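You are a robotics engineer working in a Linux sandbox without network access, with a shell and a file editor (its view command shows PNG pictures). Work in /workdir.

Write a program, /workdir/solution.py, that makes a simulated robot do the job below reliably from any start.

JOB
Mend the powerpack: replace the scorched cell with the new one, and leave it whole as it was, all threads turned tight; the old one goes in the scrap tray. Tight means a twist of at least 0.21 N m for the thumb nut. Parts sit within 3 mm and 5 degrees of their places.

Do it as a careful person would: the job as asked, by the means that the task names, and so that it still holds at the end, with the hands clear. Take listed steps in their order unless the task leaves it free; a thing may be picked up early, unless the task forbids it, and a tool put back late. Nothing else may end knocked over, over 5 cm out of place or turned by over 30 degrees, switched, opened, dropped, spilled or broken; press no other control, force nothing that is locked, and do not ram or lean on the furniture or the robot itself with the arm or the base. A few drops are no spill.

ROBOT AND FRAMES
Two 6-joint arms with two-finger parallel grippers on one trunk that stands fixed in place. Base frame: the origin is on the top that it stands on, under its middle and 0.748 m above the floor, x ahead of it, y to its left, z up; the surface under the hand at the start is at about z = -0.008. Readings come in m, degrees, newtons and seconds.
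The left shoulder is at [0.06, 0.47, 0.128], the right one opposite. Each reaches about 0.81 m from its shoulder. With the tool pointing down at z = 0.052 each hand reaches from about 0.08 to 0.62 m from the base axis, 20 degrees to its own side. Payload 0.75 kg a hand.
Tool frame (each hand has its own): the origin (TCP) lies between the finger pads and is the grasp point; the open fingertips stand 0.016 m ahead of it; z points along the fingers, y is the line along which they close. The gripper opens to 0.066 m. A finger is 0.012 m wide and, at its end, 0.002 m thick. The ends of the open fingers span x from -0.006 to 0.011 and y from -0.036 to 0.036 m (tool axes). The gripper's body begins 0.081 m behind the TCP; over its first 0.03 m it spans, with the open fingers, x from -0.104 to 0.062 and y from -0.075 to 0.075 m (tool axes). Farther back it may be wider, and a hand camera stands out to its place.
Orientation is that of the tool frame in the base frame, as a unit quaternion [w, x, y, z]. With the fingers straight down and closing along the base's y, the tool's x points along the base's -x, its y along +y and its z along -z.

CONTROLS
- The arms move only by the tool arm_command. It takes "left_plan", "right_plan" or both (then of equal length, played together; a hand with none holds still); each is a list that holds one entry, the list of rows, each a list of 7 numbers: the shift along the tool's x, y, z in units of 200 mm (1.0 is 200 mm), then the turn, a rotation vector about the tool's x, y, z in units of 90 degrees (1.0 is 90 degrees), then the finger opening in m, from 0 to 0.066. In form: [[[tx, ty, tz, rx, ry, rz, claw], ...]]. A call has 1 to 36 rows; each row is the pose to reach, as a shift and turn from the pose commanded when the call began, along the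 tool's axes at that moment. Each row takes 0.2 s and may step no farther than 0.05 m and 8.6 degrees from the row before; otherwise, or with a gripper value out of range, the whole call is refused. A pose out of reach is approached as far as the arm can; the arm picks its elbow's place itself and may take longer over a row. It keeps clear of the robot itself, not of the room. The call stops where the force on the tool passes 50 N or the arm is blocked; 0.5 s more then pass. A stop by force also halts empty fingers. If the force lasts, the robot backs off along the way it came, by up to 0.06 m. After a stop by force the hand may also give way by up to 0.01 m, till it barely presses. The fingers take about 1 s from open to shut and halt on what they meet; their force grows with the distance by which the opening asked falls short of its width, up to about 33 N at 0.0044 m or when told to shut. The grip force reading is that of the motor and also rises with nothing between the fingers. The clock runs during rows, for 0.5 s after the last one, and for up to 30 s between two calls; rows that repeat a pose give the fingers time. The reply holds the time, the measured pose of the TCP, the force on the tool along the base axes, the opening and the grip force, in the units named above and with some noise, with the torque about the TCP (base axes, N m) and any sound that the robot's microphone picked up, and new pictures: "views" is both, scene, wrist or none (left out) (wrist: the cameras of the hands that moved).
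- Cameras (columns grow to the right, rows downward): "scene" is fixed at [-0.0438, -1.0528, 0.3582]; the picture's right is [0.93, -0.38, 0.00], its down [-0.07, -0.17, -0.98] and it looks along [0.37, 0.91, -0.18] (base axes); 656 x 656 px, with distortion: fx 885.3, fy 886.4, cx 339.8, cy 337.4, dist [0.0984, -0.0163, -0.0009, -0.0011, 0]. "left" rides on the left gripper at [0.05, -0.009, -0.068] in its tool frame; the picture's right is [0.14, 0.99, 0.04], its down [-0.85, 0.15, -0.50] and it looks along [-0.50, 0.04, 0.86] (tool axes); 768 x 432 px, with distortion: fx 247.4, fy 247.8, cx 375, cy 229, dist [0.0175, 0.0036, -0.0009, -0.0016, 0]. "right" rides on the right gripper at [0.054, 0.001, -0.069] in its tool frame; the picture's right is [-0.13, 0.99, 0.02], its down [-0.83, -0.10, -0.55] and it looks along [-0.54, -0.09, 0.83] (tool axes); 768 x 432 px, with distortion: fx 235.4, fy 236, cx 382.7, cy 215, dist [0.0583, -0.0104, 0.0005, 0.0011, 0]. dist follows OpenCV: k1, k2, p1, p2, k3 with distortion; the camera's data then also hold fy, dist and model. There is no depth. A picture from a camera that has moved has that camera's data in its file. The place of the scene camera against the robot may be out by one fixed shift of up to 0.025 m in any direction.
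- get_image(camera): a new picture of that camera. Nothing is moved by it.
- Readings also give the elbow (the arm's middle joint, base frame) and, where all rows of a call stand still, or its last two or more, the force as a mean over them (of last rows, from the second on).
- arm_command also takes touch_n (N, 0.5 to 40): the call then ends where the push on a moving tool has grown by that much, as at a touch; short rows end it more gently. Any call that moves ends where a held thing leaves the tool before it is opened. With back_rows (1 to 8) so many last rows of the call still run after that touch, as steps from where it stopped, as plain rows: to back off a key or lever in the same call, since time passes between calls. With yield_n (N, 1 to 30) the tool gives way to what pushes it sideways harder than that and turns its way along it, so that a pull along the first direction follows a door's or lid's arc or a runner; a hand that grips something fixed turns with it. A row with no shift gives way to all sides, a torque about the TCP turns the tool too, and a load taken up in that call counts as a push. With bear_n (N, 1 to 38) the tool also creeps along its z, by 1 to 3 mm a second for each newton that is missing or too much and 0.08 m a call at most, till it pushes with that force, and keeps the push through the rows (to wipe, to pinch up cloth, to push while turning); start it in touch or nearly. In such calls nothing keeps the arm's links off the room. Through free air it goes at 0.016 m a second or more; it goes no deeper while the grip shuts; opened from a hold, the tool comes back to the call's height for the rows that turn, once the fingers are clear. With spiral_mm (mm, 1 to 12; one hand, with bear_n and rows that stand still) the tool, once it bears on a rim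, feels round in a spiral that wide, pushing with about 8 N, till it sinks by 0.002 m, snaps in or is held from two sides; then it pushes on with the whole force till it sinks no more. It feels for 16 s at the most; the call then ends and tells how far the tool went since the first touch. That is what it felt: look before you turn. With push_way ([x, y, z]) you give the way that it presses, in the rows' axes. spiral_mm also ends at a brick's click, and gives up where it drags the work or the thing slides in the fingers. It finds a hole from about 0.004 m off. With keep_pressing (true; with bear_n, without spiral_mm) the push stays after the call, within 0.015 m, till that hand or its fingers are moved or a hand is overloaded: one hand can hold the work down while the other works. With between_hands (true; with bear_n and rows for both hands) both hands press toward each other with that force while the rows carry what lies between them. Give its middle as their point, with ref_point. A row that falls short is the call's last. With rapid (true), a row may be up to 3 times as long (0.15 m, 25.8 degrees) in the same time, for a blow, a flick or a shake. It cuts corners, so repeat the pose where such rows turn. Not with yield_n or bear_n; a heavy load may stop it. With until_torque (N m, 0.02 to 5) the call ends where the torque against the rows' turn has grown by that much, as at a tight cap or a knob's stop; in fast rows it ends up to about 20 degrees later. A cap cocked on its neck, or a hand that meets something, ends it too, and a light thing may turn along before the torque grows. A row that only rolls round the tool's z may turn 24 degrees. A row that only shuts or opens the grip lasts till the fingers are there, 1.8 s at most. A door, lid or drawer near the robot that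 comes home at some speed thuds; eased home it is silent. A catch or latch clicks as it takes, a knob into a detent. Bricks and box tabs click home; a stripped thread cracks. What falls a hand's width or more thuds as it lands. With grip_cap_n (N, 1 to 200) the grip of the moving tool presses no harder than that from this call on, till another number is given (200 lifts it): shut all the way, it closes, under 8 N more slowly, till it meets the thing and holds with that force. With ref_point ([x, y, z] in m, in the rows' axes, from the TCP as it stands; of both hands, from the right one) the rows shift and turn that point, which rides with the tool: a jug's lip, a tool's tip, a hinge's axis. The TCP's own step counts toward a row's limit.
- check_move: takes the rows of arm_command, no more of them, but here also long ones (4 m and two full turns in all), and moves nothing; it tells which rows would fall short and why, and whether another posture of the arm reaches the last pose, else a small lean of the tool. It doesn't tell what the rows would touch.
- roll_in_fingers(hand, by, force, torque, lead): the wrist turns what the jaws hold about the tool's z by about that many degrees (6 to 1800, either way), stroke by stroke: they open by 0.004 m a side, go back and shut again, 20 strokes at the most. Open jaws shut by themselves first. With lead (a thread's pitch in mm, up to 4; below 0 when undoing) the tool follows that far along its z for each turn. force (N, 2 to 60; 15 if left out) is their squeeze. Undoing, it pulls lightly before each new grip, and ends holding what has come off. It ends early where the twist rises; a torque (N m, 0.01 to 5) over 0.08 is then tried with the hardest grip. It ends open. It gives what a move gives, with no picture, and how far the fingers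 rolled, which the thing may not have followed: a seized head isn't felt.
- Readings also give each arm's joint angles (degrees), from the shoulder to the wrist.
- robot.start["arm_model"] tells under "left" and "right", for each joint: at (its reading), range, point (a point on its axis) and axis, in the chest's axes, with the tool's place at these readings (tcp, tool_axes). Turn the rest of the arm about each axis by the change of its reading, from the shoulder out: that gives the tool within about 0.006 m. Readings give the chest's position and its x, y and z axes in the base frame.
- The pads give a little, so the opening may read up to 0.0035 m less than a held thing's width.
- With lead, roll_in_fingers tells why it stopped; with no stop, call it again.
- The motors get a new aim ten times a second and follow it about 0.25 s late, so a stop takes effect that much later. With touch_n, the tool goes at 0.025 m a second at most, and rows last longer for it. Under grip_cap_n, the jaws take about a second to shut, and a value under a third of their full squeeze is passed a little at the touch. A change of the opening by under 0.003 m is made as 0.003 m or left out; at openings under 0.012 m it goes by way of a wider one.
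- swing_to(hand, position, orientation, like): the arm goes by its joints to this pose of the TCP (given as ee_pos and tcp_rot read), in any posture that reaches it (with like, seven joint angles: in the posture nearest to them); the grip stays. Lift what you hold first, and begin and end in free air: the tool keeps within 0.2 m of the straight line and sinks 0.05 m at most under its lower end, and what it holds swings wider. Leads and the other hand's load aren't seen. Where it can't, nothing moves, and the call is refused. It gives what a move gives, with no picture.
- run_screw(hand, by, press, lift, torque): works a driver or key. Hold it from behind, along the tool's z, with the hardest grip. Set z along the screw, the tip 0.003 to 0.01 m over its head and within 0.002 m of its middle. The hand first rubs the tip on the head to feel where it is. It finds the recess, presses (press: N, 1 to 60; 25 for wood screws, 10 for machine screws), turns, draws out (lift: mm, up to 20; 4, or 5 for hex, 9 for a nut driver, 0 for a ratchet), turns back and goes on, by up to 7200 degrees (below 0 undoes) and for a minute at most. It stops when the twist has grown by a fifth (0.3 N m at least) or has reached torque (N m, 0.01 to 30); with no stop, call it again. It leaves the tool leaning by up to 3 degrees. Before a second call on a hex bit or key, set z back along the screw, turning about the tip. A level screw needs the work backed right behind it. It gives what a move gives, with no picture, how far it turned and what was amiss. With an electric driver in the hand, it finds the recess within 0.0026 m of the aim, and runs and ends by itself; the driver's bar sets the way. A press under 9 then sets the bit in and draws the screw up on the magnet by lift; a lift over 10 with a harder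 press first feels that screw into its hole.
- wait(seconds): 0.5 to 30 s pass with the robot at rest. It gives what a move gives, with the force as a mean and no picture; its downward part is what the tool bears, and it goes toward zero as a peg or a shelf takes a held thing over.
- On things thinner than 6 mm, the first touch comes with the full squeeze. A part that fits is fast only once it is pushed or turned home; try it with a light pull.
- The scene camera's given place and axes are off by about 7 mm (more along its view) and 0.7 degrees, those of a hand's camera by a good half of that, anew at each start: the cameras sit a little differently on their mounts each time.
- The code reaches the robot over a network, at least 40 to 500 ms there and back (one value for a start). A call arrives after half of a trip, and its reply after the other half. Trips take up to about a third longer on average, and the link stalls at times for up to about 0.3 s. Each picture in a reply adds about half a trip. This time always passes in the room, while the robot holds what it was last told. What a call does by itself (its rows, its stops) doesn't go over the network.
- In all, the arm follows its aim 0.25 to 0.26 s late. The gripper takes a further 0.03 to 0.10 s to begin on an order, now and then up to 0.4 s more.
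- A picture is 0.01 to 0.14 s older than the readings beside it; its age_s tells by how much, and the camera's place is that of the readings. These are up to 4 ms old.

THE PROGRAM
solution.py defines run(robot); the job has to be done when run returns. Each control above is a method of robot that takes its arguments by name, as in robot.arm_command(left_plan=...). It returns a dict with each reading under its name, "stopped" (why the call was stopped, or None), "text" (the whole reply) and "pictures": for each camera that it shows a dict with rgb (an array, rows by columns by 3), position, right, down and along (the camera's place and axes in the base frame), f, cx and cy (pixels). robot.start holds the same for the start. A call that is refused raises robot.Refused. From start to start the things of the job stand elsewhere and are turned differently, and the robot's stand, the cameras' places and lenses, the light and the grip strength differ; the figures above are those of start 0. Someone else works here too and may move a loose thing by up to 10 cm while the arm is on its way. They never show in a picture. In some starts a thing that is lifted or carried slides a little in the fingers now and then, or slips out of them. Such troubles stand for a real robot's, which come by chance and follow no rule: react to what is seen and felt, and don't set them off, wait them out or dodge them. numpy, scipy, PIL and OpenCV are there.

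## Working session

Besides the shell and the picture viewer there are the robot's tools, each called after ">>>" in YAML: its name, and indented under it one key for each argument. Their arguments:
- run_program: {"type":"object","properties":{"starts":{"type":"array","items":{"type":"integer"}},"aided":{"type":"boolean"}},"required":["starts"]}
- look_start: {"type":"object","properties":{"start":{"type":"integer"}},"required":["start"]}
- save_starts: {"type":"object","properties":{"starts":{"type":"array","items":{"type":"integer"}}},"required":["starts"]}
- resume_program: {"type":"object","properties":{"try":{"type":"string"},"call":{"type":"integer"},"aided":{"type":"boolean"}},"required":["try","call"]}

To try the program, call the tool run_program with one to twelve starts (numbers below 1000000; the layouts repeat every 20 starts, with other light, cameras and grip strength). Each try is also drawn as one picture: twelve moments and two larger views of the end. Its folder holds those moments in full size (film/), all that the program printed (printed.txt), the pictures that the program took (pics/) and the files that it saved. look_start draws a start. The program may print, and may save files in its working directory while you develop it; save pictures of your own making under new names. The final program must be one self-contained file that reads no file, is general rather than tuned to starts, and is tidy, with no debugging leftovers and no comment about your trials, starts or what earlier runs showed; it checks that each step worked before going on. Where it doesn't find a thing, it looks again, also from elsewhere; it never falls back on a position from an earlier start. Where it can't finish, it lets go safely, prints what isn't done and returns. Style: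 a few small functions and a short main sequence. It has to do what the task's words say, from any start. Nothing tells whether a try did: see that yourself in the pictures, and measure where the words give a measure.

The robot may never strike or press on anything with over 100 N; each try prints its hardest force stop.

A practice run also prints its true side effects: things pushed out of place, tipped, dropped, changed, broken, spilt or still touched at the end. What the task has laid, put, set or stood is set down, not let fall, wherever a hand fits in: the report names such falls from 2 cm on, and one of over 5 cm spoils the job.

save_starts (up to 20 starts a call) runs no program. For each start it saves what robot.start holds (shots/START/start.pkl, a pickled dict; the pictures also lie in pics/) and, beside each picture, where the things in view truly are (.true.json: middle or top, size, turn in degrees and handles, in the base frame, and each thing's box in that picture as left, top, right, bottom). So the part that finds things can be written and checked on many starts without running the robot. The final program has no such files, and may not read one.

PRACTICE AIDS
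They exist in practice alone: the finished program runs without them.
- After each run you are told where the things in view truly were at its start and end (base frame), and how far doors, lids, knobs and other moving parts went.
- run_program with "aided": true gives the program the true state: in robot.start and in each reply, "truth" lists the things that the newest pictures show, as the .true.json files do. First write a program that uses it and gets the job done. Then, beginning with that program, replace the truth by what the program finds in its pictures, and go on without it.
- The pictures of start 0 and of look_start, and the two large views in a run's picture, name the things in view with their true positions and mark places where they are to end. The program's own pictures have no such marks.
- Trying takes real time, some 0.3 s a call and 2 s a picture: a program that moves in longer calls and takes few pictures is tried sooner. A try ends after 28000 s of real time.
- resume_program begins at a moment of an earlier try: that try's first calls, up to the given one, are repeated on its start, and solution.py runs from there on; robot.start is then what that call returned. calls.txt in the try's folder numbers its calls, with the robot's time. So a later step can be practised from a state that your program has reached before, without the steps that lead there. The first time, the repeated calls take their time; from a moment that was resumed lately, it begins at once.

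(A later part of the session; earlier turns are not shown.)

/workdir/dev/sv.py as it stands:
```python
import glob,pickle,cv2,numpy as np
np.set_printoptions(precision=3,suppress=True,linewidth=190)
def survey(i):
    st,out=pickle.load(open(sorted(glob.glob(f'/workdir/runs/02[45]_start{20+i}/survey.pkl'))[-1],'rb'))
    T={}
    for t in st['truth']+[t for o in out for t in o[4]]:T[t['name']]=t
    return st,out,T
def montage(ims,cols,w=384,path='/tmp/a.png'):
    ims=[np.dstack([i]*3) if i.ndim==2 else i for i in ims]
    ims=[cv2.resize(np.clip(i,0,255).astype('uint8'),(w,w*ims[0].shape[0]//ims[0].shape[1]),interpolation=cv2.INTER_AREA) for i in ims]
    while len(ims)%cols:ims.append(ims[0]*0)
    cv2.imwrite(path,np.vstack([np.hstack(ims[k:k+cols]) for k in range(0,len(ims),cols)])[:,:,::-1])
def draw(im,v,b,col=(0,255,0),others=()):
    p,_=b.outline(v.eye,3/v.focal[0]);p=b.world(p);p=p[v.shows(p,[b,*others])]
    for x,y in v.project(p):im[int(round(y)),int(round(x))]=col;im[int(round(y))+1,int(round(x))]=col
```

```bash
cd /workdir/dev; cat go.sh build.sh tracing.py exp38.py ed.py lg.sh log.sh; cat ../solution.py
```

```text
# go.sh [RUN STEP] [stop] : write the dev solution; env SKIP=list of steps to skip
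sh /workdir/dev/build.sh; cd /workdir; S=/workdir/snap/$(date +%d%H%M%S); mkdir -p $S; cp dev/mend.py dev/tracing.py $S
A=""; if [ -n "$2" ]; then D=$(basename $(ls -d runs/$1* | head -1)); A=",resume=('$D',$2)"; [ -n "$3" ] && A="$A,stop=$3"; grep "STEP $2 " runs/$D/log.txt; fi
printf "import sys; sys.path[:0]=['$S','/workdir/dev']\nimport tracing\ndef run(robot): tracing.run(robot$A,skip=[$SKIP])\n" > solution.py
cd /workdir && cat src/*.py > dev/mend.py
"""dev only: tracing wrapper round mend"""
import mend,pickle,numpy as np,cv2,os,time,functools,sys
from rec import Rec
from sv import draw
np.set_printoptions(precision=1,suppress=True,linewidth=250)
U=np.repeat([1e-3,np.pi/180],3);R=None;depth=[0]
def fmt(x):
    if isinstance(x,np.ndarray):return str(mend.twist(x)/U if x[2,2]>0 else np.r_[x[:3,3]*1e3,np.degrees(np.arctan2(-x[0,1],x[1,1]))]) if x.shape==(4,4) else str(x) if x.ndim==1 else '..'
    if isinstance(x,mend.Body):return x.kind
    if isinstance(x,mend.Arm):return x.side
    if isinstance(x,(float,np.floating)):return f'{x:.3f}'
    return str(x) if isinstance(x,(int,str,bool,np.bool_)) else ''
def log(*a):R.log(' '*depth[0],*a)
def hook(owner,name,after=None,before=True):
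    f=getattr(owner,name,None)
    if f is None:return
    @functools.wraps(f)
    def g(*a,**k):
        if before:log('>',name,*map(fmt,a),f't{R.t:.0f}')
        depth[0]+=1
        try:r=f(*a,**k)
        except mend.Trouble as e:
            if not hasattr(e,'told'):log('TROUBLE in',name,e);e.told=1
            raise
        finally:depth[0]-=1
        if after:
            s=after(r,*a,**k)
            if s:log(name,s)
        return r
    setattr(owner,name,g)
NAMES={'pack':'base','old cell':'scorch','tray':'tray','nut':'nut'}
def truth(b):
    ts=[t for t in R.truth_now if NAMES.get(b.kind,b.kind) in t['name']]
    if not ts:return ''
    t=min(ts,key=lambda t:np.linalg.norm(t['centre'][:2]-b.T[:2,3]))
    return f"err{(b.T[:3,3]-np.r_[t['centre'][:2],t['foot_top_z'][0]])*1e3} tilt{t['tilt']}"
def install(robot):
    global R
    R=Rec(robot);os.makedirs('ov',exist_ok=True);quiet=[0]
    look=mend.Arm.look
    def look2(a):
        v=look(a);v.n=R.npic;v.truth=R.truth_now
        pickle.dump(dict(table=v.table,T=v.T,q=v.q,gap=v.gap,hand=a.hand,side=a.side,truth=v.truth,pic={k:x for k,x in v.picture.items() if k!='rgb'},png=cv2.imencode('.png',v.picture['rgb'])[1]),open(f'ov/{v.n}.pkl','wb'));return v
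    mend.Arm.look=look2
    match=mend.View.match
    def match2(v,b,guesses,others=(),*a,**k):
        T0=b.T;s=match(v,b,guesses,others,*a,**k)
        if not hasattr(v,'im'):v.im=v.picture['rgb'].copy()
        if s or not quiet[0]:
            draw(v.im,v,b,(0,255,0) if s else (255,0,255),others);cv2.imwrite(f'ov/{v.n}.jpg',v.im[:,:,::-1],[1,92])
        if not quiet[0]:
            log('match',b.kind,f'{s:.2f} c{v.colour_share(b,others):.2f}','d',mend.twist(np.linalg.inv(T0)@b.T)/U,truth(b))
            with open(f'ov/{v.n}.pkl','ab') as f:pickle.dump((b,T0,guesses,others,a,k,s),f)
        return s
    mend.View.match=match2
    for n in('calibrate','discover'):
        def mk(f):
            def g(*a,**k):
                quiet[0]=1
                try:return f(*a,**k)
                finally:quiet[0]=0
            return g
        setattr(mend,n,mk(getattr(mend,n)))
    hook(mend,'adjust',lambda r,a,p,s,m:f'{a.side} {r}',False)
    hook(mend,'calibrate',lambda r,a,p,*k:f'{a.errors[:6]/U[3]} {a.errors[6:12]*1e3} {a.errors[12:]/U[3]} s{p.size:.3f} {fmt(p.T)} {truth(p)} '+str([round(t["size"][0]/.22,3) for t in R.truth_now if 'base' in t['name']]),False)
    hook(mend,'discover',lambda r,B,b,v:f'{b.kind} {fmt(b.T)}',False)
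    hook(mend,'place_camera',lambda r,a,v:f'{a.mount[:3,3]*1e3} given {(np.linalg.inv(a.read_pose(R.start))@mend.camera_pose(R.start["pictures"][a.side]))[:3,3]*1e3}',False)
    err=lambda r,a,G,p=(0,0,0),*x,**k:f'{mend.gap_between(G@mend.pose(p),a.hand@mend.pose(p))/U} lag{(a.aim-a.q)[1]/U[3]:.2f}'
    hook(mend.Arm,'dip',err,False);hook(mend.Arm,'slide',err,False)
    def st(r,a,G,p=(0,0,0),*x,**k):return str(mend.gap_between(G@mend.pose(p),a.true(a.landing(G,p))@mend.pose(p))/U)
    hook(mend.Arm,'settle',st,False)
    hook(mend.Arm,'wiggle',lambda r,a:fmt(a.hand),False)
    hook(mend.Arm,'set_claw',lambda r,a,o:not o and f'gap {a.gap}',False)
    hook(mend.Bench,'spot',lambda r,*a:fmt(r),False)
    def cl(r,a,*x):
        G=a.grip@mend.flat(z=mend.HOLDS[a.load.kind][0]*a.load.size/1e3);return f'x{G[0,3]*1e3:.1f} z{G[2,3]*1e3:.1f} pitch{G[0,2]/U[3]:.1f}'
    hook(mend,'check_load',cl,False)
    hook(mend,'find_scorched',lambda r,*a:str(r.home),False)
    hook(mend,'stroke',lambda r,a,n,t,*x,**k:f'{t/U[3]:.0f} tq {r} free {n.free/U[3]:.0f} {fmt(a.hand)} gap {a.gap} lag{(a.aim-a.q)[[1,5]]/U[3]}',False)
    hook(mend,'twist_home',lambda r,a,*x,**k:f'{r} {a.reply["left_wrist_torque"]} {fmt(a.hand)} gap {a.gap} lag{(a.aim-a.q)/U[3]}',False)
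    for n in('locate','grasp','lay','enter','lift','set_down'):hook(mend,n)
    return R
def run(robot,resume=None,stop=99,skip=()):
    R=install(robot);att=mend.attempt;k=[-1];first=0
    if resume:
        first=resume[1];R.n,R.npic,bench=pickle.load(open(f'/workdir/runs/{resume[0]}/state{first}.pkl','rb'))
        for a in bench.arms:a.robot=R
        for b in bench.things+bench.pack.parts:b.stack(b.parts) if b.kind=='pack' else b.shape(mend.SHAPES[b.kind])
        B=mend.Bench;init=B.__init__;B.__init__=lambda s,r:s.__dict__.update(bench.__dict__)
    def attempt(bench,step,*a):
        k[0]+=1
        if k[0]<first or k[0] in skip:return True
        for x in bench.arms:x.robot=None
        if bench.clutter is not None:bench.clutter=bench.clutter.astype('float32')
        pickle.dump((R.n,R.npic,bench),open(f'state{k[0]}.pkl','wb'))
        for x in bench.arms:x.robot=R
        if k[0]>=stop:return True
        log('=== STEP',k[0],step.__name__,*map(fmt,a),f't{R.t:.0f} cpu{time.process_time():.0f}');return att(bench,step,*a)
    mend.attempt=attempt
    mend.run(R);log('END',f't{R.t:.0f} cpu{time.process_time():.0f}')
import tracing,mend
from mend import *
def take_off(bench,nut):
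    a=bench.left;log=tracing.log
    grasp_in_seat(bench,nut,-1);G=a.hand;h=G[2,3]
    def show(tag):
        a.look();t=[(t['centre'][:2],t['yaw'],t['tilt']) for t in tracing.R.truth_now if 'base' in t['name']]
        log(tag,a.reply['left_wrist_force'],a.reply['left_wrist_torque'][2],gap_between(G,a.hand)/tracing.U,'lag',(a.aim-a.q-a.lead(a.q))/DEG,a.gap,t)
    for _ in range(40):
        if stroke(a,nut,-15*DEG,h)>.14:break
    if a.aim[5]<-80*DEG:
        back=list(np.linspace(a.steady(),a.steady()+225*DEG*ROLL,11));a.play(back[:1]*2+back+back[-1:]*2,[0,0]+[a.gap+.01]*12+[0])
    base=a.poised();a.play([base]*3);show('poised');J=a.forward(a.q)[1];d=-J[2]/np.array([110,110,110,15,15,15])
    for F in(10,20,28):
        a.play([*np.linspace(a.aim,base+F*d,3)]+[base+F*d]*3);show(F)
    for k in range(10):
        a.play([a.aim-5*DEG*ROLL]*3);show('turn')
        if a.reply['left_wrist_torque'][2]>.6:break
    for k in range(4):
        a.play([a.aim+5*DEG*ROLL]*3);show('undo')
    a.play([*np.linspace(a.aim,a.poised(),4)]);show('free')
    for k in range(5):
        a.play([a.aim+5*DEG*ROLL]*3);show('undo')
    let_go(a)
mend.take_off=take_off
import glob
def sub(a,b):
    fs=[f for f in glob.glob('/workdir/src/*.py') if a in open(f).read()]
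    assert len(fs)==1,(fs,a)
    s=open(fs[0]).read();assert s.count(a)==1,(fs,a,s.count(a));open(fs[0],'w').write(s.replace(a,b))
def cut(a,z,b):
    """replace from a up to (not including) z"""
    fs=[f for f in glob.glob('/workdir/src/*.py') if a in open(f).read()]
    assert len(fs)==1,(fs,a)
    s=open(fs[0]).read();assert s.count(a)==1,a;i=s.index(a);j=s.index(z,i+1) if z else len(s);open(fs[0],'w').write(s[:i]+b+s[j:])
# lg.sh RUN [from step] [to step]
sh /workdir/dev/log.sh $1 ${4:-140} | awk -v a=${2:-1} -v b=${3:-99} '/=== STEP/{s=$5} s>=a&&s<=b' | grep -v "> l[oia]\|> set_down\|> grasp\|> enter"
cat /workdir/runs/$1*/log.txt | sed -E 's/([0-9]\.[0-9]{4})[0-9]+/\1/g; s/ +/ /g; s/\[ /[/g; s/, / /g' | cut -c1-${2:-250}
import sys; sys.path[:0]=['/workdir/snap/04142701','/workdir/dev']
import tracing,exp38
def run(robot): tracing.run(robot,resume=('036_start41',2),stop=4)
```

```bash
cd /workdir/dev; cat rm.py c.py aims.py ov.py big.py; cat ../runs/038_start41/printed.txt | cut -c1-220 | tail -80
```

```text
"""offline re-match harness"""
import sys,os
from sv import *
import mend
from mend import *
np.set_printoptions(precision=1)
NAMES={'pack':'base','old cell':'scorch'}
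def load(run,n):
    d=glob.glob(f'/workdir/runs/{run}*')[0];f=open(f'{d}/ov/{n}.pkl','rb');D=pickle.load(f);ms=[]
    while 1:
        try:ms.append(pickle.load(f))
        except EOFError:break
    D['run']=run;return D,ms
def mkview(D,tab=1):
    v=View(dict(D['pic'],rgb=cv2.imdecode(D['png'],1)),D['T']);v.q,v.gap,v.truth,v.hand=D['q'],D['gap'],D['truth'],D['hand']
    v.blinds=[Body('fingers',D['hand'],pieces=fingers(D['gap'])[0])]
    if tab:
        key=D['run'],D['side']
        if D.get('table') is None and key not in TAB:
            r={'030':'028','033':'032'}.get(D['run'],D['run']);TAB[key]=table_colour([mkview(d,0) for d,_ in[load(r,n) for n in range(1,19)] if d['side']==D['side']])
        v.table=TAB[key] if D.get('table') is None else D['table']
    return v
TAB={}
def fresh(b):
    if b.kind=='pack':b.stack(b.parts)
    else:b.shape(SHAPES[b.kind])
def matches(run,kinds):
    d=glob.glob(f'/workdir/runs/{run}*')[0]
    for n in sorted(int(os.path.basename(p)[:-4]) for p in glob.glob(d+'/ov/*.pkl')):
        D,ms=load(run,n)
        for m in ms:
            if m[0].kind in kinds:yield n,mkview(D),m
def tru(v,b):
    ts=[t for t in v.truth if NAMES.get(b.kind,b.kind) in t['name']]
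    return min(ts,key=lambda t:norm(t['centre'][:2]-b.T[:2,3])) if ts else None
def err(v,b):
    t=tru(v,b)
    return np.full(3,np.nan) if t is None else (carry(b.T,(0,0,HEIGHT[b.kind]*b.size/2e3))-t['centre'])*1e3
HEIGHT={'pack':129.5,'cell':65,'old cell':65,'nut':16.5,'bar':8,'pad':10,'board':13,'hood':99,'handle':34,'tray':29}
def state(run,k):
    S=pickle.load(open(glob.glob(f'/workdir/runs/{run}*')[0]+f'/state{k}.pkl','rb'));B=S[2]
    for b in B.things+B.pack.parts:fresh(b)
    for a in B.arms:a.limits[4,0]=8*DEG
    B.fixtures=[Body("mast",pose(B.right.errors[6:9]/2))]+[Body("arm's foot",flat(*(arm.shoulder+arm.errors[6:9])[:2])) for arm in B.arms]
    return S
def recarve(run):
    n,p,B=state(run,1);B.carve([mkview(load(run,k)[0]) for k in range(1,p+1)]);return B.clutter.astype('float32')
def cmap(B,extra=()):
    H=(B.clutter<0).sum(2)
    im=cv2.applyColorMap(np.clip(H*16,0,255).astype('uint8'),cv2.COLORMAP_JET)[:,:,::-1]
    im=cv2.resize(im,None,fx=6,fy=6,interpolation=cv2.INTER_NEAREST).copy()
    def px(p):return int((p[1]-AXES[1][0])/VOXEL*6+3),int((p[0]-AXES[0][0])/VOXEL*6+3)
    for t in B.things+list(extra):
        c=t.world(t.filling((2,2,1),0))[[0,1,3,2]];cv2.polylines(im,[np.array([px(x) for x in c])],True,(255,255,255) if t in B.things else (255,0,255),1)
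    return im[::-1,::-1]
import sys,pickle,glob,numpy as np
np.set_printoptions(precision=3,suppress=True,linewidth=200)
f=open(glob.glob(f'/workdir/runs/{sys.argv[1]}*/calls.pkl')[0],'rb');a,b=map(int,sys.argv[2:4]);s=(sys.argv+['left'])[4]
while 1:
    try:n,p,name,k,r=pickle.load(f)
    except EOFError:break
    if a<=n<=b and name!='get_image':
        pl=k.get(s+'_plan',[[[]]])[0]
        print(n,name[:3],len(pl),np.array(pl[-1]),r['time_s'],r[s+'_ee_pos'],r[s+'_joint angles'],'F',r[s+'_wrist_force'],r[s+'_wrist_torque'],r[s+'_finger_gap'])
# reconstruct joint aims and readings of a run: aims.py RUN STEP a b
import sys
from sv import *
from mend import *
d=glob.glob(f'/workdir/runs/{sys.argv[1]}*')[0];n0,_,B=pickle.load(open(f'{d}/state{sys.argv[2]}.pkl','rb'));a,b=map(int,sys.argv[3:5])
A=B.left;f=open(d+'/calls.pkl','rb');np.set_printoptions(precision=2)
def ik(T,q):
    q=q.copy()
    for _ in range(20):
        now,J=A.forward(q);s=np.linalg.solve(J.T@J+1e-8*np.eye(6),J.T@gap_between(now,T));q+=s
    return q
while 1:
    try:n,p,name,k,r=pickle.load(f)
    except EOFError:break
    if n<=n0 or name=='get_image':continue
    if n>b:break
    if name=='swing_to':A.aim=A.q
    elif 'left_plan' in k:
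        O=A.forward(A.aim)[0]
        for row in k['left_plan'][0]:
            s=np.array(row[:6])*np.repeat([.2,np.pi/2],3);A.aim=ik(O@pose(s[:3],s[3:]),A.aim)
    A.note(r)
    if n>=a:print(n,len(k.get('left_plan',[[]])[0]),'aim',A.aim/DEG,'lag',(A.aim-A.q)/DEG,A.hand[:3,3]*1e3)
import sys,glob,pickle,os
from sv import *
d=glob.glob(f'/workdir/runs/{sys.argv[1]}*')[0];ims=[];A=sys.argv[2:];crop='c' in A;raw='r' in A
for n in [a for a in A if a.isdigit()]:
    im=cv2.imread(f'{d}/ov/{n}.jpg') if os.path.exists(f'{d}/ov/{n}.jpg') and not raw else cv2.imdecode(pickle.load(open(f'{d}/ov/{n}.pkl','rb'))['png'],1)[:,:,::-1]
    im=im[:,:,::-1].copy()
    if crop:im=cv2.resize(im[110:326,231:519],(576,432),interpolation=cv2.INTER_CUBIC)
    cv2.putText(im,n,(5,25),0,.8,(255,255,0),2);ims.append(im)
montage(ims,min(len(ims),3 if len(ims)!=4 else 2),(576 if len(ims)<5 else 480) if crop else 768 if len(ims)<3 else 600)
# big.py RUN:n[:half] ... : enlarged crops round the last matched body with its outline
from rm import *
def big(v,b,half=60,k=5,others=(),extra=()):
    c=v.project(b.world(b.filling().mean(0))).round().astype(int);x0,y0=c-half
    im=cv2.warpAffine(v.picture['rgb'],np.array([[k,0,-k*x0],[0,k,-k*y0]],float),(2*half*k,2*half*k),flags=cv2.INTER_CUBIC)
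    im=(255*(im/255.)**.7).astype('uint8')
    for b,col in zip([b,*extra],[(0,255,0),(255,0,255),(255,255,0)]):
        p,_=b.outline(v.eye,3/v.focal[0]);p=b.world(p);p=p[v.shows(p,[b,*others])]
        for x,y in v.project(p):cv2.circle(im,(int((x-x0)*k),int((y-y0)*k)),1,col,-1)
    return im
if __name__=='__main__':
    ims=[]
    for a in sys.argv[1:]:
        r,n,h=(a.split(':')+['55'])[:3];D,ms=load(r,n);ims.append(big(mkview(D),ms[0][0],int(h),max(1,round(260/int(h))),extra=[m[0] for m in ms[1:]]))
    montage(ims,min(3,len(ims)),480)
take off nut: stopped in row 5 (left hand): the force on the tool passed its limit at 50 N (the readings are from after the stop); the commanded pose is now the measured one
take off nut: stopped in row 3 (left hand): the force on the tool passed its limit at 50 N (the readings are from after the stop); the commanded pose is now the measured one
take off nut: stopped in row 5 (left hand): the force on the tool passed its limit at 50 N (the readings are from after the stop); the commanded pose is now the measured one
take off nut: stopped in row 3 (left hand): the force on the tool passed its limit at 50 N (the readings are from after the stop); the commanded pose is now the measured one
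take off nut: stopped in row 6 (left hand): the force on the tool passed its limit at 50 N (the readings are from after the stop); the commanded pose is now the measured one
Not done: take off nut, take off nut, take off handle, take off hood, take off board, take off pad, take off bar, scrap old cell, fit new cell, put on bar, put on pad, put on board, put on hood, put on handle, put on nut
```

```bash
cd /workdir/dev; sed -i 's/for F in(10,20,28):/for F in(12,):/' exp38.py; sh build.sh; S=/workdir/snap/$(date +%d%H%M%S); mkdir -p $S; cp mend.py tracing.py $S; printf "import sys; sys.path[:0]=['$S','/workdir/dev']\nimport tracing,exp38\ndef run(robot): tracing.run(robot,resume=('036_start41',2),stop=4)\n" > ../solution.py
```

```text
(no output)
```

>>> resume_program:
  try: "036_start41"
  call: 78
  aided: true

```text
start 41: the program ran to its end; ended at 358 s after 130 calls; force stops 0; side effects: none; picture: runs/039_start41/film.png
truly, at the start (base frame, m): powerpack base middle [0.177, 0.019, 0.059], turned -90.0 degrees; cell middle [0.354, -0.132, 0.026], turned -136.0 degrees; pack hood middle [0.177, 0.019, 0.053], turned -90.0 degrees; carrying handle middle [0.177, 0.019, 0.122], turned -90.0 degrees; thumb nut middle [0.176, 0.11, 0.123], turned -88.0 degrees; thumb nut middle [0.177, -0.072, 0.122], turned 115.0 degrees; pack scrap top [0.336, 0.028, -0.004], turned -36.0 degrees; scrap tray middle [0.336, 0.028, 0.006], turned -36.0 degrees; leaflet middle [0.562, 0.119, 0.135], turned -80.0 degrees; mug middle [0.096, -0.243, 0.04], turned 159.0 degrees
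truly, at the end (base frame, m): powerpack base middle [0.178, 0.067, 0.059], turned -89.0 degrees; cell middle [0.354, -0.132, 0.026], turned -136.0 degrees; pack hood middle [0.178, 0.068, 0.053], turned -90.0 degrees; carrying handle middle [0.179, 0.068, 0.122], turned -90.0 degrees; thumb nut middle [0.178, 0.158, 0.122], turned 162.0 degrees; thumb nut middle [0.179, -0.024, 0.122], turned -104.0 degrees; pack scrap top [0.336, 0.028, -0.004], turned -36.0 degrees; scrap tray middle [0.336, 0.028, 0.006], turned -36.0 degrees; leaflet middle [0.562, 0.119, 0.135], turned -80.0 degrees; mug middle [0.096, -0.243, 0.04], turned 159.0 degrees
```

```bash
cd /workdir/dev; sh log.sh 039 230 | grep -v "stroke\|settle" | sed 's/np.float64//g; s/array//g'
```

```text
[78 p32] === STEP 2 take_off nut t0 cpu0
[78 p32] > locate left pack t0
[80 p33] match pack 0.71 c0.61 d [-2.3 -1.6 0.9 -0.6 -0.1 -0.1] err[6.9 4.9 2.2] tilt0
[80 p33] > grasp left nut [1. 0. 18.8 -0. ] t205
[82 p34] match nut 0.82 c1.00 d [0.1 -0.2 0.9 -0.1 0. 26.4] err[10.7 5.4 2.9] tilt0
[86 p34] dip [0.6 0.2 0.3 -0.2 -0.3 0.1] lag-0.02
[87 p34] set_claw gap 0.0266
[104 p35] poised [4.0 -11.3 7.5] -0.03 [0.1 -1. -0.4 -0.3 0.1 14.9] lag [0. -0. 0. -0. -0. -0.] 0.0266 [([0.178 0.06] -89.0 0)]
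[106 p36] 12 [3.0 -13.8 24.1] -0.03 [0.1 -1. -0.7 -0.3 0. 14.9] lag [-0. 3.2 1.9 -0.6 0.1 -0. ] 0.0266 [([0.178 0.06] -89.0 0)]
[108 p37] turn [-0.2 -7.1 20.8] 0.34 [-0. -1. -0.7 -0.2 -0.1 11.2] lag [-0.1 3.2 1.9 -0.5 0.1 -1.4] 0.0266 [([0.178 0.06] -89.0 0)]
[110 p38] turn [2.6 -17.4 29.1] 0.34 [-0.1 -1. -0.8 -0.3 -0.1 6.5] lag [-0.1 3.2 1.8 -0.5 0.2 -1.7] 0.0266 [([0.178 0.06] -89.0 0)]
[112 p39] turn [3.4 -17.7 29.0] 0.41 [-0.2 -0.8 -0.9 -0.2 -0.2 1.7] lag [-0.1 3.2 1.7 -0.4 0.2 -2. ] 0.0266 [([0.178 0.06] -89.0 0)]
[114 p40] turn [2.7 -16.4 28.4] 0.45 [-0.5 -0.4 -1. -0.3 -0.2 -3.3] lag [-0.1 3.5 1.3 -0.5 0.5 -2. ] 0.0266 [([0.179 0.06] -90.0 0)]
[116 p41] turn [0.7 -10.2 25.2] 0.35 [-0.3 -0. -1.1 -0.2 -0.2 -8.9] lag [-0.1 3.5 1.2 -0.5 0.5 -1.3] 0.0266 [([0.184 0.06] -93.0 0)]
[118 p42] turn [0.8 -10.6 28.3] 0.35 [0.3 0.5 -1.1 -0.1 -0.3 -13.7] lag [-0. 3.5 1.2 -0.4 0.5 -1.5] 0.0266 [([0.19 0.06] -97.0 0)]
[120 p43] turn [-0.2 -6.4 23.2] 0.36 [0.4 1.1 -1.1 0. -0.2 -18.5] lag [0. 3.5 1.2 -0.4 0.3 -1.6] 0.027 [([0.197 0.06] -101.0 0)]
[122 p44] turn [-0.5 -3.5 22.1] 0.52 [0.5 1.6 -1.2 0.2 -0.3 -23.4] lag [-0. 3.6 1.1 -0.3 0.2 -1.8] 0.027 [([0.204 0.059] -105.0 0)]
[124 p45] turn [-0.7 -0.4 19.7] 0.43 [0.4 2.2 -1.5 0.5 -0.2 -28.4] lag [-0. 3.5 1.1 -0.3 0.1 -1.8] 0.027 [([0.211 0.057] -109.0 0)]
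[126 p46] turn [0.6 0.0 20.3] 0.33 [0.7 2.4 -1.5 0.5 -0.2 -33.7] lag [0. 3.5 1.1 -0.3 0.1 -1.4] 0.027 [([0.218 0.054] -114.0 0)]
[128 p47] undo [1.1 -2.5 21.5] -0.3 [0.8 2.4 -2. 0.5 -0.2 -31.5] lag [0. 3.5 1. -0.3 0.2 1.3] 0.0266 [([0.218 0.054] -114.0 0)]
[130 p48] undo [0.9 -2.1 21.3] -0.38 [0.7 2.6 -2.3 0.7 -0.4 -26.6] lag [-0.1 3.5 1. -0. 0.1 1.4] 0.0266 [([0.215 0.055] -112.0 0)]
[132 p49] undo [0.9 -0.9 20.6] -0.37 [0.5 2.7 -2.4 0.6 -0.4 -22. ] lag [-0.1 3.5 1. -0.1 0.1 1.8] 0.0266 [([0.21 0.057] -109.0 0)]
[134 p50] undo [-0.2 -2.1 19.3] -0.45 [0.5 2.6 -2.4 0.6 -0.4 -16.8] lag [-0.1 3.5 1. -0. 0.1 1.5] 0.0266 [([0.21 0.058] -109.0 0)]
[136 p51] free [-1.3 8.4 -3.2] 0.06 [0.2 2.8 -2.1 0.7 -0.4 -16.6] lag [-0. 0. 0.1 0. -0.2 -0.2] 0.0266 [([0.21 0.058] -109.0 0)]
[138 p52] undo [4.0 -12.1 8.6] -0.26 [0.3 2.8 -2.1 0.7 -0.4 -12.6] lag [-0. -0. 0.1 -0. -0.1 0.8] 0.0266 [([0.205 0.06] -106.0 0)]
[140 p53] undo [-4.1 11.7 -4.3] -0.12 [0.3 3. -2.1 0.7 -0.4 -7.6] lag [-0. 0. 0.1 -0. -0.2 0.8] 0.0266 [([0.199 0.061] -102.0 0)]
[142 p54] undo [-3.6 12.5 -3.8] -0.15 [0.6 3.4 -2. 0.7 -0.4 -2.5] lag [0. 0. 0.1 -0. -0.3 0.7] 0.0266 [([0.192 0.063] -98.0 0)]
[144 p55] undo [0.1 -0.3 0.2] -0.21 [0.6 3.1 -2. 0.6 -0.4 2.1] lag [0. -0. 0.1 -0. -0.2 1.2] 0.0266 [([0.186 0.063] -93.0 0)]
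[146 p56] undo [2.3 -7.6 4.3] -0.25 [0.6 3.3 -2. 0.6 -0.4 7.3] lag [0. -0. 0.1 -0. -0.3 1. ] 0.0266 [([0.18 0.064] -90.0 0)]
[147 p56] === STEP 3 take_off nut t285 cpu3
[147 p56] > locate left pack t285
[149 p57] match pack 0.72 c0.61 d [-6. 1.7 0.7 -0.6 0.1 0.1] err[7.1 5.1 2. ] tilt0
[149 p57] > grasp left nut [1. 0. 18.8 -0. ] t293
[152 p58] match nut 0.83 c1.00 d [0.1 0.1 2. -0. -0.1 -4.2] err[6.2 4.7 2.7] tilt0
[155 p58] dip [-1. 1.2 -1.9 0.4 0.2 -0.1] lag-0.15
[156 p58] set_claw gap 0.0266
[165 p59] poised [-0.8 2.3 -0.7] 0.01 [0.4 -0.2 -0.1 -0. 0.8 -104.2] lag [-0.1 0. 0. 0.2 -0. -0.1] 0.0266 [([0.179 0.067] -89.0 0)]
[167 p60] 12 [3.5 -11.1 25.8] -0.05 [0.8 -0.1 -0.3 0.1 0.8 -104.2] lag [-0.1 2. 1.8 -0.3 -0. -0.1] 0.0266 [([0.179 0.067] -90.0 0)]
[169 p61] turn [1.7 -10.5 24.4] -0.07 [0.7 -0.2 -0.3 -0. 0.8 -109. ] lag [-0.1 2. 1.8 -0.4 -0. -0.3] 0.0266 [([0.179 0.067] -90.0 0)]
[171 p62] turn [1.6 -10.1 23.5] 0.0 [0.6 -0.2 -0.4 0. 0.9 -114.1] lag [-0.1 2. 1.8 -0.4 0. -0.3] 0.0266 [([0.179 0.067] -90.0 0)]
[173 p63] turn [-0.6 -5.6 19.4] 0.03 [0.5 -0.2 -0.5 -0. 0.9 -119.1] lag [-0.1 2. 1.8 -0.4 0. -0.3] 0.0266 [([0.179 0.067] -90.0 0)]
[175 p64] turn [-0.3 -6.2 18.4] 0.03 [0.4 -0.3 -0.4 -0. 0.9 -124.1] lag [-0.1 2. 1.7 -0.4 0. -0.3] 0.0266 [([0.179 0.067] -90.0 0)]
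[177 p65] turn [0.4 -5.4 22.6] 0.07 [0.3 -0.4 -0.5 -0. 1. -129.2] lag [-0.2 2. 1.7 -0.4 0.1 -0.3] 0.0266 [([0.179 0.067] -90.0 0)]
[179 p66] turn [-0.2 -7.5 22.5] -0.02 [-0.1 -0.2 -0.7 -0.1 1.1 -134.2] lag [-0.2 2. 1.7 -0.4 0. -0.3] 0.0266 [([0.179 0.067] -90.0 0)]
[181 p67] turn [-0.4 -6.8 25.2] -0.04 [-0.3 -0.2 -0.8 -0.1 1.2 -139.1] lag [-0.2 2. 1.7 -0.4 0. -0.3] 0.0266 [([0.179 0.067] -90.0 0)]
[183 p68] turn [-1.0 -6.4 21.3] 0.0 [-0.4 -0.3 -0.9 -0. 1.2 -144.2] lag [-0.2 2. 1.7 -0.4 0.1 -0.3] 0.0266 [([0.179 0.067] -90.0 0)]
[185 p69] turn [0.9 -7.6 26.6] -0.01 [-0.6 -0.3 -0.9 -0. 1.3 -149.4] lag [-0.3 2. 1.7 -0.4 0.1 -0.1] 0.0266 [([0.179 0.067] -90.0 0)]
[187 p70] turn [0.7 -8.9 23.2] -0.04 [-0.7 -0.2 -0.9 -0. 1.4 -154.4] lag [-0.3 2. 1.6 -0.4 0.1 -0.2] 0.0266 [([0.179 0.067] -90.0 0)]
[189 p71] undo [1.2 -8.0 25.6] -0.1 [-0.6 -0.1 -0.9 -0. 1.3 -149.9] lag [-0.3 2. 1.6 -0.4 0. 0.4] 0.0266 [([0.179 0.067] -90.0 0)]
[191 p72] undo [0.7 -5.8 23.8] -0.08 [-0.5 -0.1 -1. 0. 1.2 -144.7] lag [-0.3 2.1 1.6 -0.4 0.1 0.2] 0.0266 [([0.179 0.067] -90.0 0)]
[193 p73] undo [0.4 -7.4 22.1] -0.05 [-0.3 -0. -0.9 0.1 1.2 -139.9] lag [-0.3 2.1 1.6 -0.3 0.1 0.4] 0.0266 [([0.179 0.067] -90.0 0)]
[195 p74] undo [0.1 -7.4 27.5] -0.17 [-0.1 -0.1 -0.8 0. 1.1 -135.1] lag [-0.2 2.1 1.7 -0.4 0. 0.6] 0.0266 [([0.179 0.067] -90.0 0)]
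[197 p75] free [0.6 -0.6 2.6] -0.02 [-0.2 -0.1 -0.6 -0.1 1.1 -134.7] lag [0.1 0.1 -0. -0.1 0. -0.3] 0.0266 [([0.179 0.067] -90.0 0)]
[199 p76] undo [2.0 -2.3 4.9] -0.03 [-0.1 0. -0.6 -0.1 1.1 -130.1] lag [0. 0. -0. -0.1 -0. 0.1] 0.0266 [([0.179 0.067] -90.0 0)]
[201 p77] undo [0.8 -0.1 0.1] -0.05 [-0. 0.1 -0.5 -0. 1. -125.5] lag [0. 0.1 -0. -0. 0. 0.5] 0.0266 [([0.179 0.067] -90.0 0)]
[203 p78] undo [0.4 -1.2 3.7] -0.05 [0.1 0.2 -0.5 0. 1. -120.2] lag [0. 0. -0. 0. -0.1 0.2] 0.0266 [([0.179 0.067] -90.0 0)]
[205 p79] undo [-2.0 3.3 -1.5] -0.05 [-0. 0.4 -0.5 0. 1. -115.6] lag [0.1 0.1 -0. -0. -0.1 0.6] 0.0266 [([0.178 0.067] -90.0 0)]
[207 p80] undo [0.9 1.3 1.3] -0.05 [0. 0.4 -0.4 0.1 1. -110.1] lag [0. 0. 0. 0. -0.2 -0. ] 0.0266 [([0.178 0.067] -89.0 0)]
[208 p80] END t358 cpu5
```

```bash
cd /workdir/dev; sh log.sh 039 230 | grep "stroke" | sed 's/np.float64//g; s/array//g'; sh log.sh 037 200 | grep "stroke\|STEP" | head -40; sh log.sh 032 200 | grep "stroke\|STEP\|twist" | head -20
```

```text
[78 p32] === STEP 2 take_off nut t0 cpu0
[88 p34] stroke 5 tq -0.04 free 5 [187.9 -26.6 134.4 143.1] gap 0.0266 lag[-1.5 0.5]
[89 p34] stroke 5 tq -0.1 free 10 [187.8 -26.6 134.4 148. ] gap 0.0266 lag[-1.5 0.7]
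[90 p34] stroke 5 tq -0.05 free 15 [187.7 -26.5 134.4 153.2] gap 0.0266 lag[-1.5 0.5]
[91 p34] stroke 5 tq 0.0 free 20 [187.8 -26.4 134.4 158.4] gap 0.0266 lag[-1.5 0.2]
[92 p34] stroke 5 tq -0.03 free 25 [187.6 -26.3 134.4 163.2] gap 0.0266 lag[-1.5 0.5]
[93 p34] stroke 5 tq 0.01 free 30 [187.7 -26.3 134.5 168.3] gap 0.0266 lag[-1.5 0.4]
[94 p34] stroke 315 tq -0.01 free 301 [187.9 -26. 135.2 79.1] gap 0.0266 lag[-2. 0.2]
[96 p34] stroke 315 tq -0.07 free 616 [188. -25.3 136.2 79.1] gap 0.0266 lag[-2. 0.3]
[98 p34] stroke 315 tq -0.04 free 931 [187.8 -26. 139. 78.8] gap 0.0266 lag[-0.7 0.6]
[100 p34] stroke 315 tq -0.09 free 1246 [187.7 -27.1 139.8 79. ] gap 0.0266 lag[-0.6 0.2]
[102 p34] stroke 315 tq -0.1 free 1561 [187.2 -26.2 140. 78.7] gap 0.0266 lag[-1.1 0.5]
[104 p34] stroke 315 tq -0.05 free 1876 [186.8 -25. 140.5 79. ] gap 0.0266 lag[-1.5 0.3]
[106 p34] stroke 315 tq 0.0 free 2191 [186.8 -28.5 142.8 78.7] gap 0.027 lag[-0.3 0.4]
[108 p34] stroke 315 tq -0.01 free 2506 [187.5 -25.9 141.7 79.1] gap 0.027 lag[-1.3 0.2]
[110 p34] stroke 315 tq -0.04 free 2821 [187.9 -26.9 142.2 79. ] gap 0.027 lag[-0.2 0.4]
[112 p34] stroke 315 tq 0.04 free 3136 [187.9 -26.3 142.1 78.9] gap 0.027 lag[-0.9 0.5]
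[119 p36] === STEP 3 take_off nut t336 cpu3
[131 p38] stroke 5 tq -0.12 free 5 [180.6 154.7 134.1 166.5] gap 0.0266 lag[-0.9 0.1]
[132 p38] stroke 5 tq -0.05 free 10 [180.6 154.6 134.1 171.3] gap 0.0266 lag[-0.9 0.2]
[133 p38] stroke 5 tq -0.08 free 15 [180.5 154.5 134.2 176.6] gap 0.0266 lag[-0.8 -0.1]
[134 p38] stroke 5 tq -0.12 free 20 [180.4 154.4 134.2 -178.7] gap 0.0266 lag[-0.9 0.2]
[135 p38] stroke 5 tq -0.08 free 25 [180.4 154.5 134.1 -173.9] gap 0.0266 lag[-0.8 0.4]
[136 p38] stroke 5 tq -0.1 free 30 [180.4 154.4 134.2 -168.9] gap 0.0266 lag[-0.8 0.4]
[137 p38] stroke 315 tq -0.11 free 284 [181.3 155.3 135.1 86.1] gap 0.0266 lag[-1.3 -0.1]
[139 p38] stroke 315 tq -0.08 free 599 [180.9 155. 135.7 85.6] gap 0.0266 lag[-1.3 0.4]
[141 p38] stroke 315 tq -0.06 free 914 [180.6 154.5 136.7 86. ] gap 0.0266 lag[-1.4 -0.1]
[143 p38] stroke 315 tq -0.05 free 1229 [180.6 154.3 137.2 85.3] gap 0.0266 lag[-1.4 0.6]
[145 p38] stroke 315 tq -0.08 free 1544 [180.3 154.6 137.9 86. ] gap 0.0266 lag[-1.3 -0.1]
[147 p38] stroke 315 tq -0.02 free 1859 [180.7 154.3 138.7 85.8] gap 0.0266 lag[-1.3 0.1]
[149 p38] stroke 315 tq -0.01 free 2174 [180.5 154.2 139.2 85.6] gap 0.0266 lag[-1.4 0.4]
[151 p38] stroke 315 tq -0.05 free 2489 [180.3 154.2 139.7 85.6] gap 0.0266 lag[-1.4 0.4]
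[153 p38] stroke 315 tq 0.0 free 2804 [180.6 154.8 139.5 85.9] gap 0.0266 lag[-1.4 0.1]
[155 p38] stroke 315 tq 0.0 free 3119 [180.5 155.2 140. 86.1] gap 0.0266 lag[-1.4 -0.1]
[162 p40] === STEP 16 put_on nut t480 cpu5
[188 p46] stroke -315 tq 0.03 free 1587 [181. 154.3 139.8 131.2] gap 0.0266 lag[0.2 -0.4]
[205 p48] stroke -1587 tq 0.08 free 1284 [179.4 151.3 132.3 130.7] gap 0.0281 lag[-0.9 -0.2]
[207 p48] stroke -1284 tq 0.03 free 969 [179.2 151.6 132.2 130.9] gap 0.0281 lag[-1.3 -0.5]
[209 p48] stroke -969 tq 0.02 free 654 [179.5 152.6 132.1 131. ] gap 0.0281 lag[-1.3 -0.5]
[211 p48] stroke -654 tq 0.08 free 339 [179.4 152.9 132.1 131.1] gap 0.0281 lag[-1.4 -0.7]
[0 p0] === STEP 0 survey t0 cpu0
[64 p29] === STEP 1 bring_pack_into_reach t144 cpu40
[66 p30] === STEP 2 take_off nut t175 cpu41
[80 p32] stroke [260. 43.2 132.8 96.4] gap 0.0269 lag[-0.1 -1.9 -0.5 0. 0.2 0.3]
[82 p32] stroke [259.9 43.8 133.8 96.6] gap 0.0269 lag[-0.1 -2.1 -0.3 0.1 -0.2 0.1]
[84 p32] stroke [260.1 43.5 134.4 96.6] gap 0.0269 lag[-0. -2. -0.3 0. -0.1 0.2]
[86 p32] stroke [260.2 43.2 135.5 96.4] gap 0.0269 lag[0. -2.1 -0.1 -0. -0.3 0.4]
[88 p32] stroke [259.8 42.6 136.4 96.7] gap 0.0269 lag[-0.1 -1.9 -0.3 0.1 0.1 -0. ]
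[90 p32] stroke [258.7 42.9 137.1 96.5] gap 0.0269 lag[-0.2 -1.9 -0.5 0. 0.2 0.1]
[92 p32] stroke [258.7 43.4 138.1 96.3] gap 0.0269 lag[-0.1 -1.5 -0.5 -0.1 -0.1 0.4]
[94 p32] stroke [258.7 43.4 138.3 96.5] gap 0.0269 lag[-0.1 -1.3 -0.5 -0.2 0. 0.2]
[96 p32] stroke [258.4 42.6 138.9 96.6] gap 0.0269 lag[-0.2 -1.1 -0.5 -0. 0.1 0. ]
[98 p32] stroke [258.9 43. 139.2 96.4] gap 0.0269 lag[-0.2 -0.5 -0.4 0. -0.1 0.3]
[106 p34] === STEP 3 take_off nut t315 cpu43
[118 p36] stroke [303.1 221.5 132.3 115.9] gap 0.0269 lag[-0.1 -1.3 -0.5 0.2 -0. 0.1]
[120 p36] stroke [303.2 221.1 133.3 115.5] gap 0.0269 lag[-0.1 -1.4 -0.4 0. 0.1 0.5]
[122 p36] stroke [303.1 221.3 134. 116. ] gap 0.0269 lag[-0.1 -1.4 -0.4 0. 0. 0.1]
[124 p36] stroke [303.4 221.3 134.6 115.7] gap 0.0269 lag[-0. -1.4 -0.5 -0.1 0.1 0.5]
[126 p36] stroke [303.3 221.1 135.3 116. ] gap 0.0269 lag[-0.1 -1.5 -0.4 0.1 0.1 0. ]
[128 p36] stroke [303.2 221.3 136. 116. ] gap 0.0269 lag[-0.1 -1.5 -0.4 0.1 0. 0. ]
```

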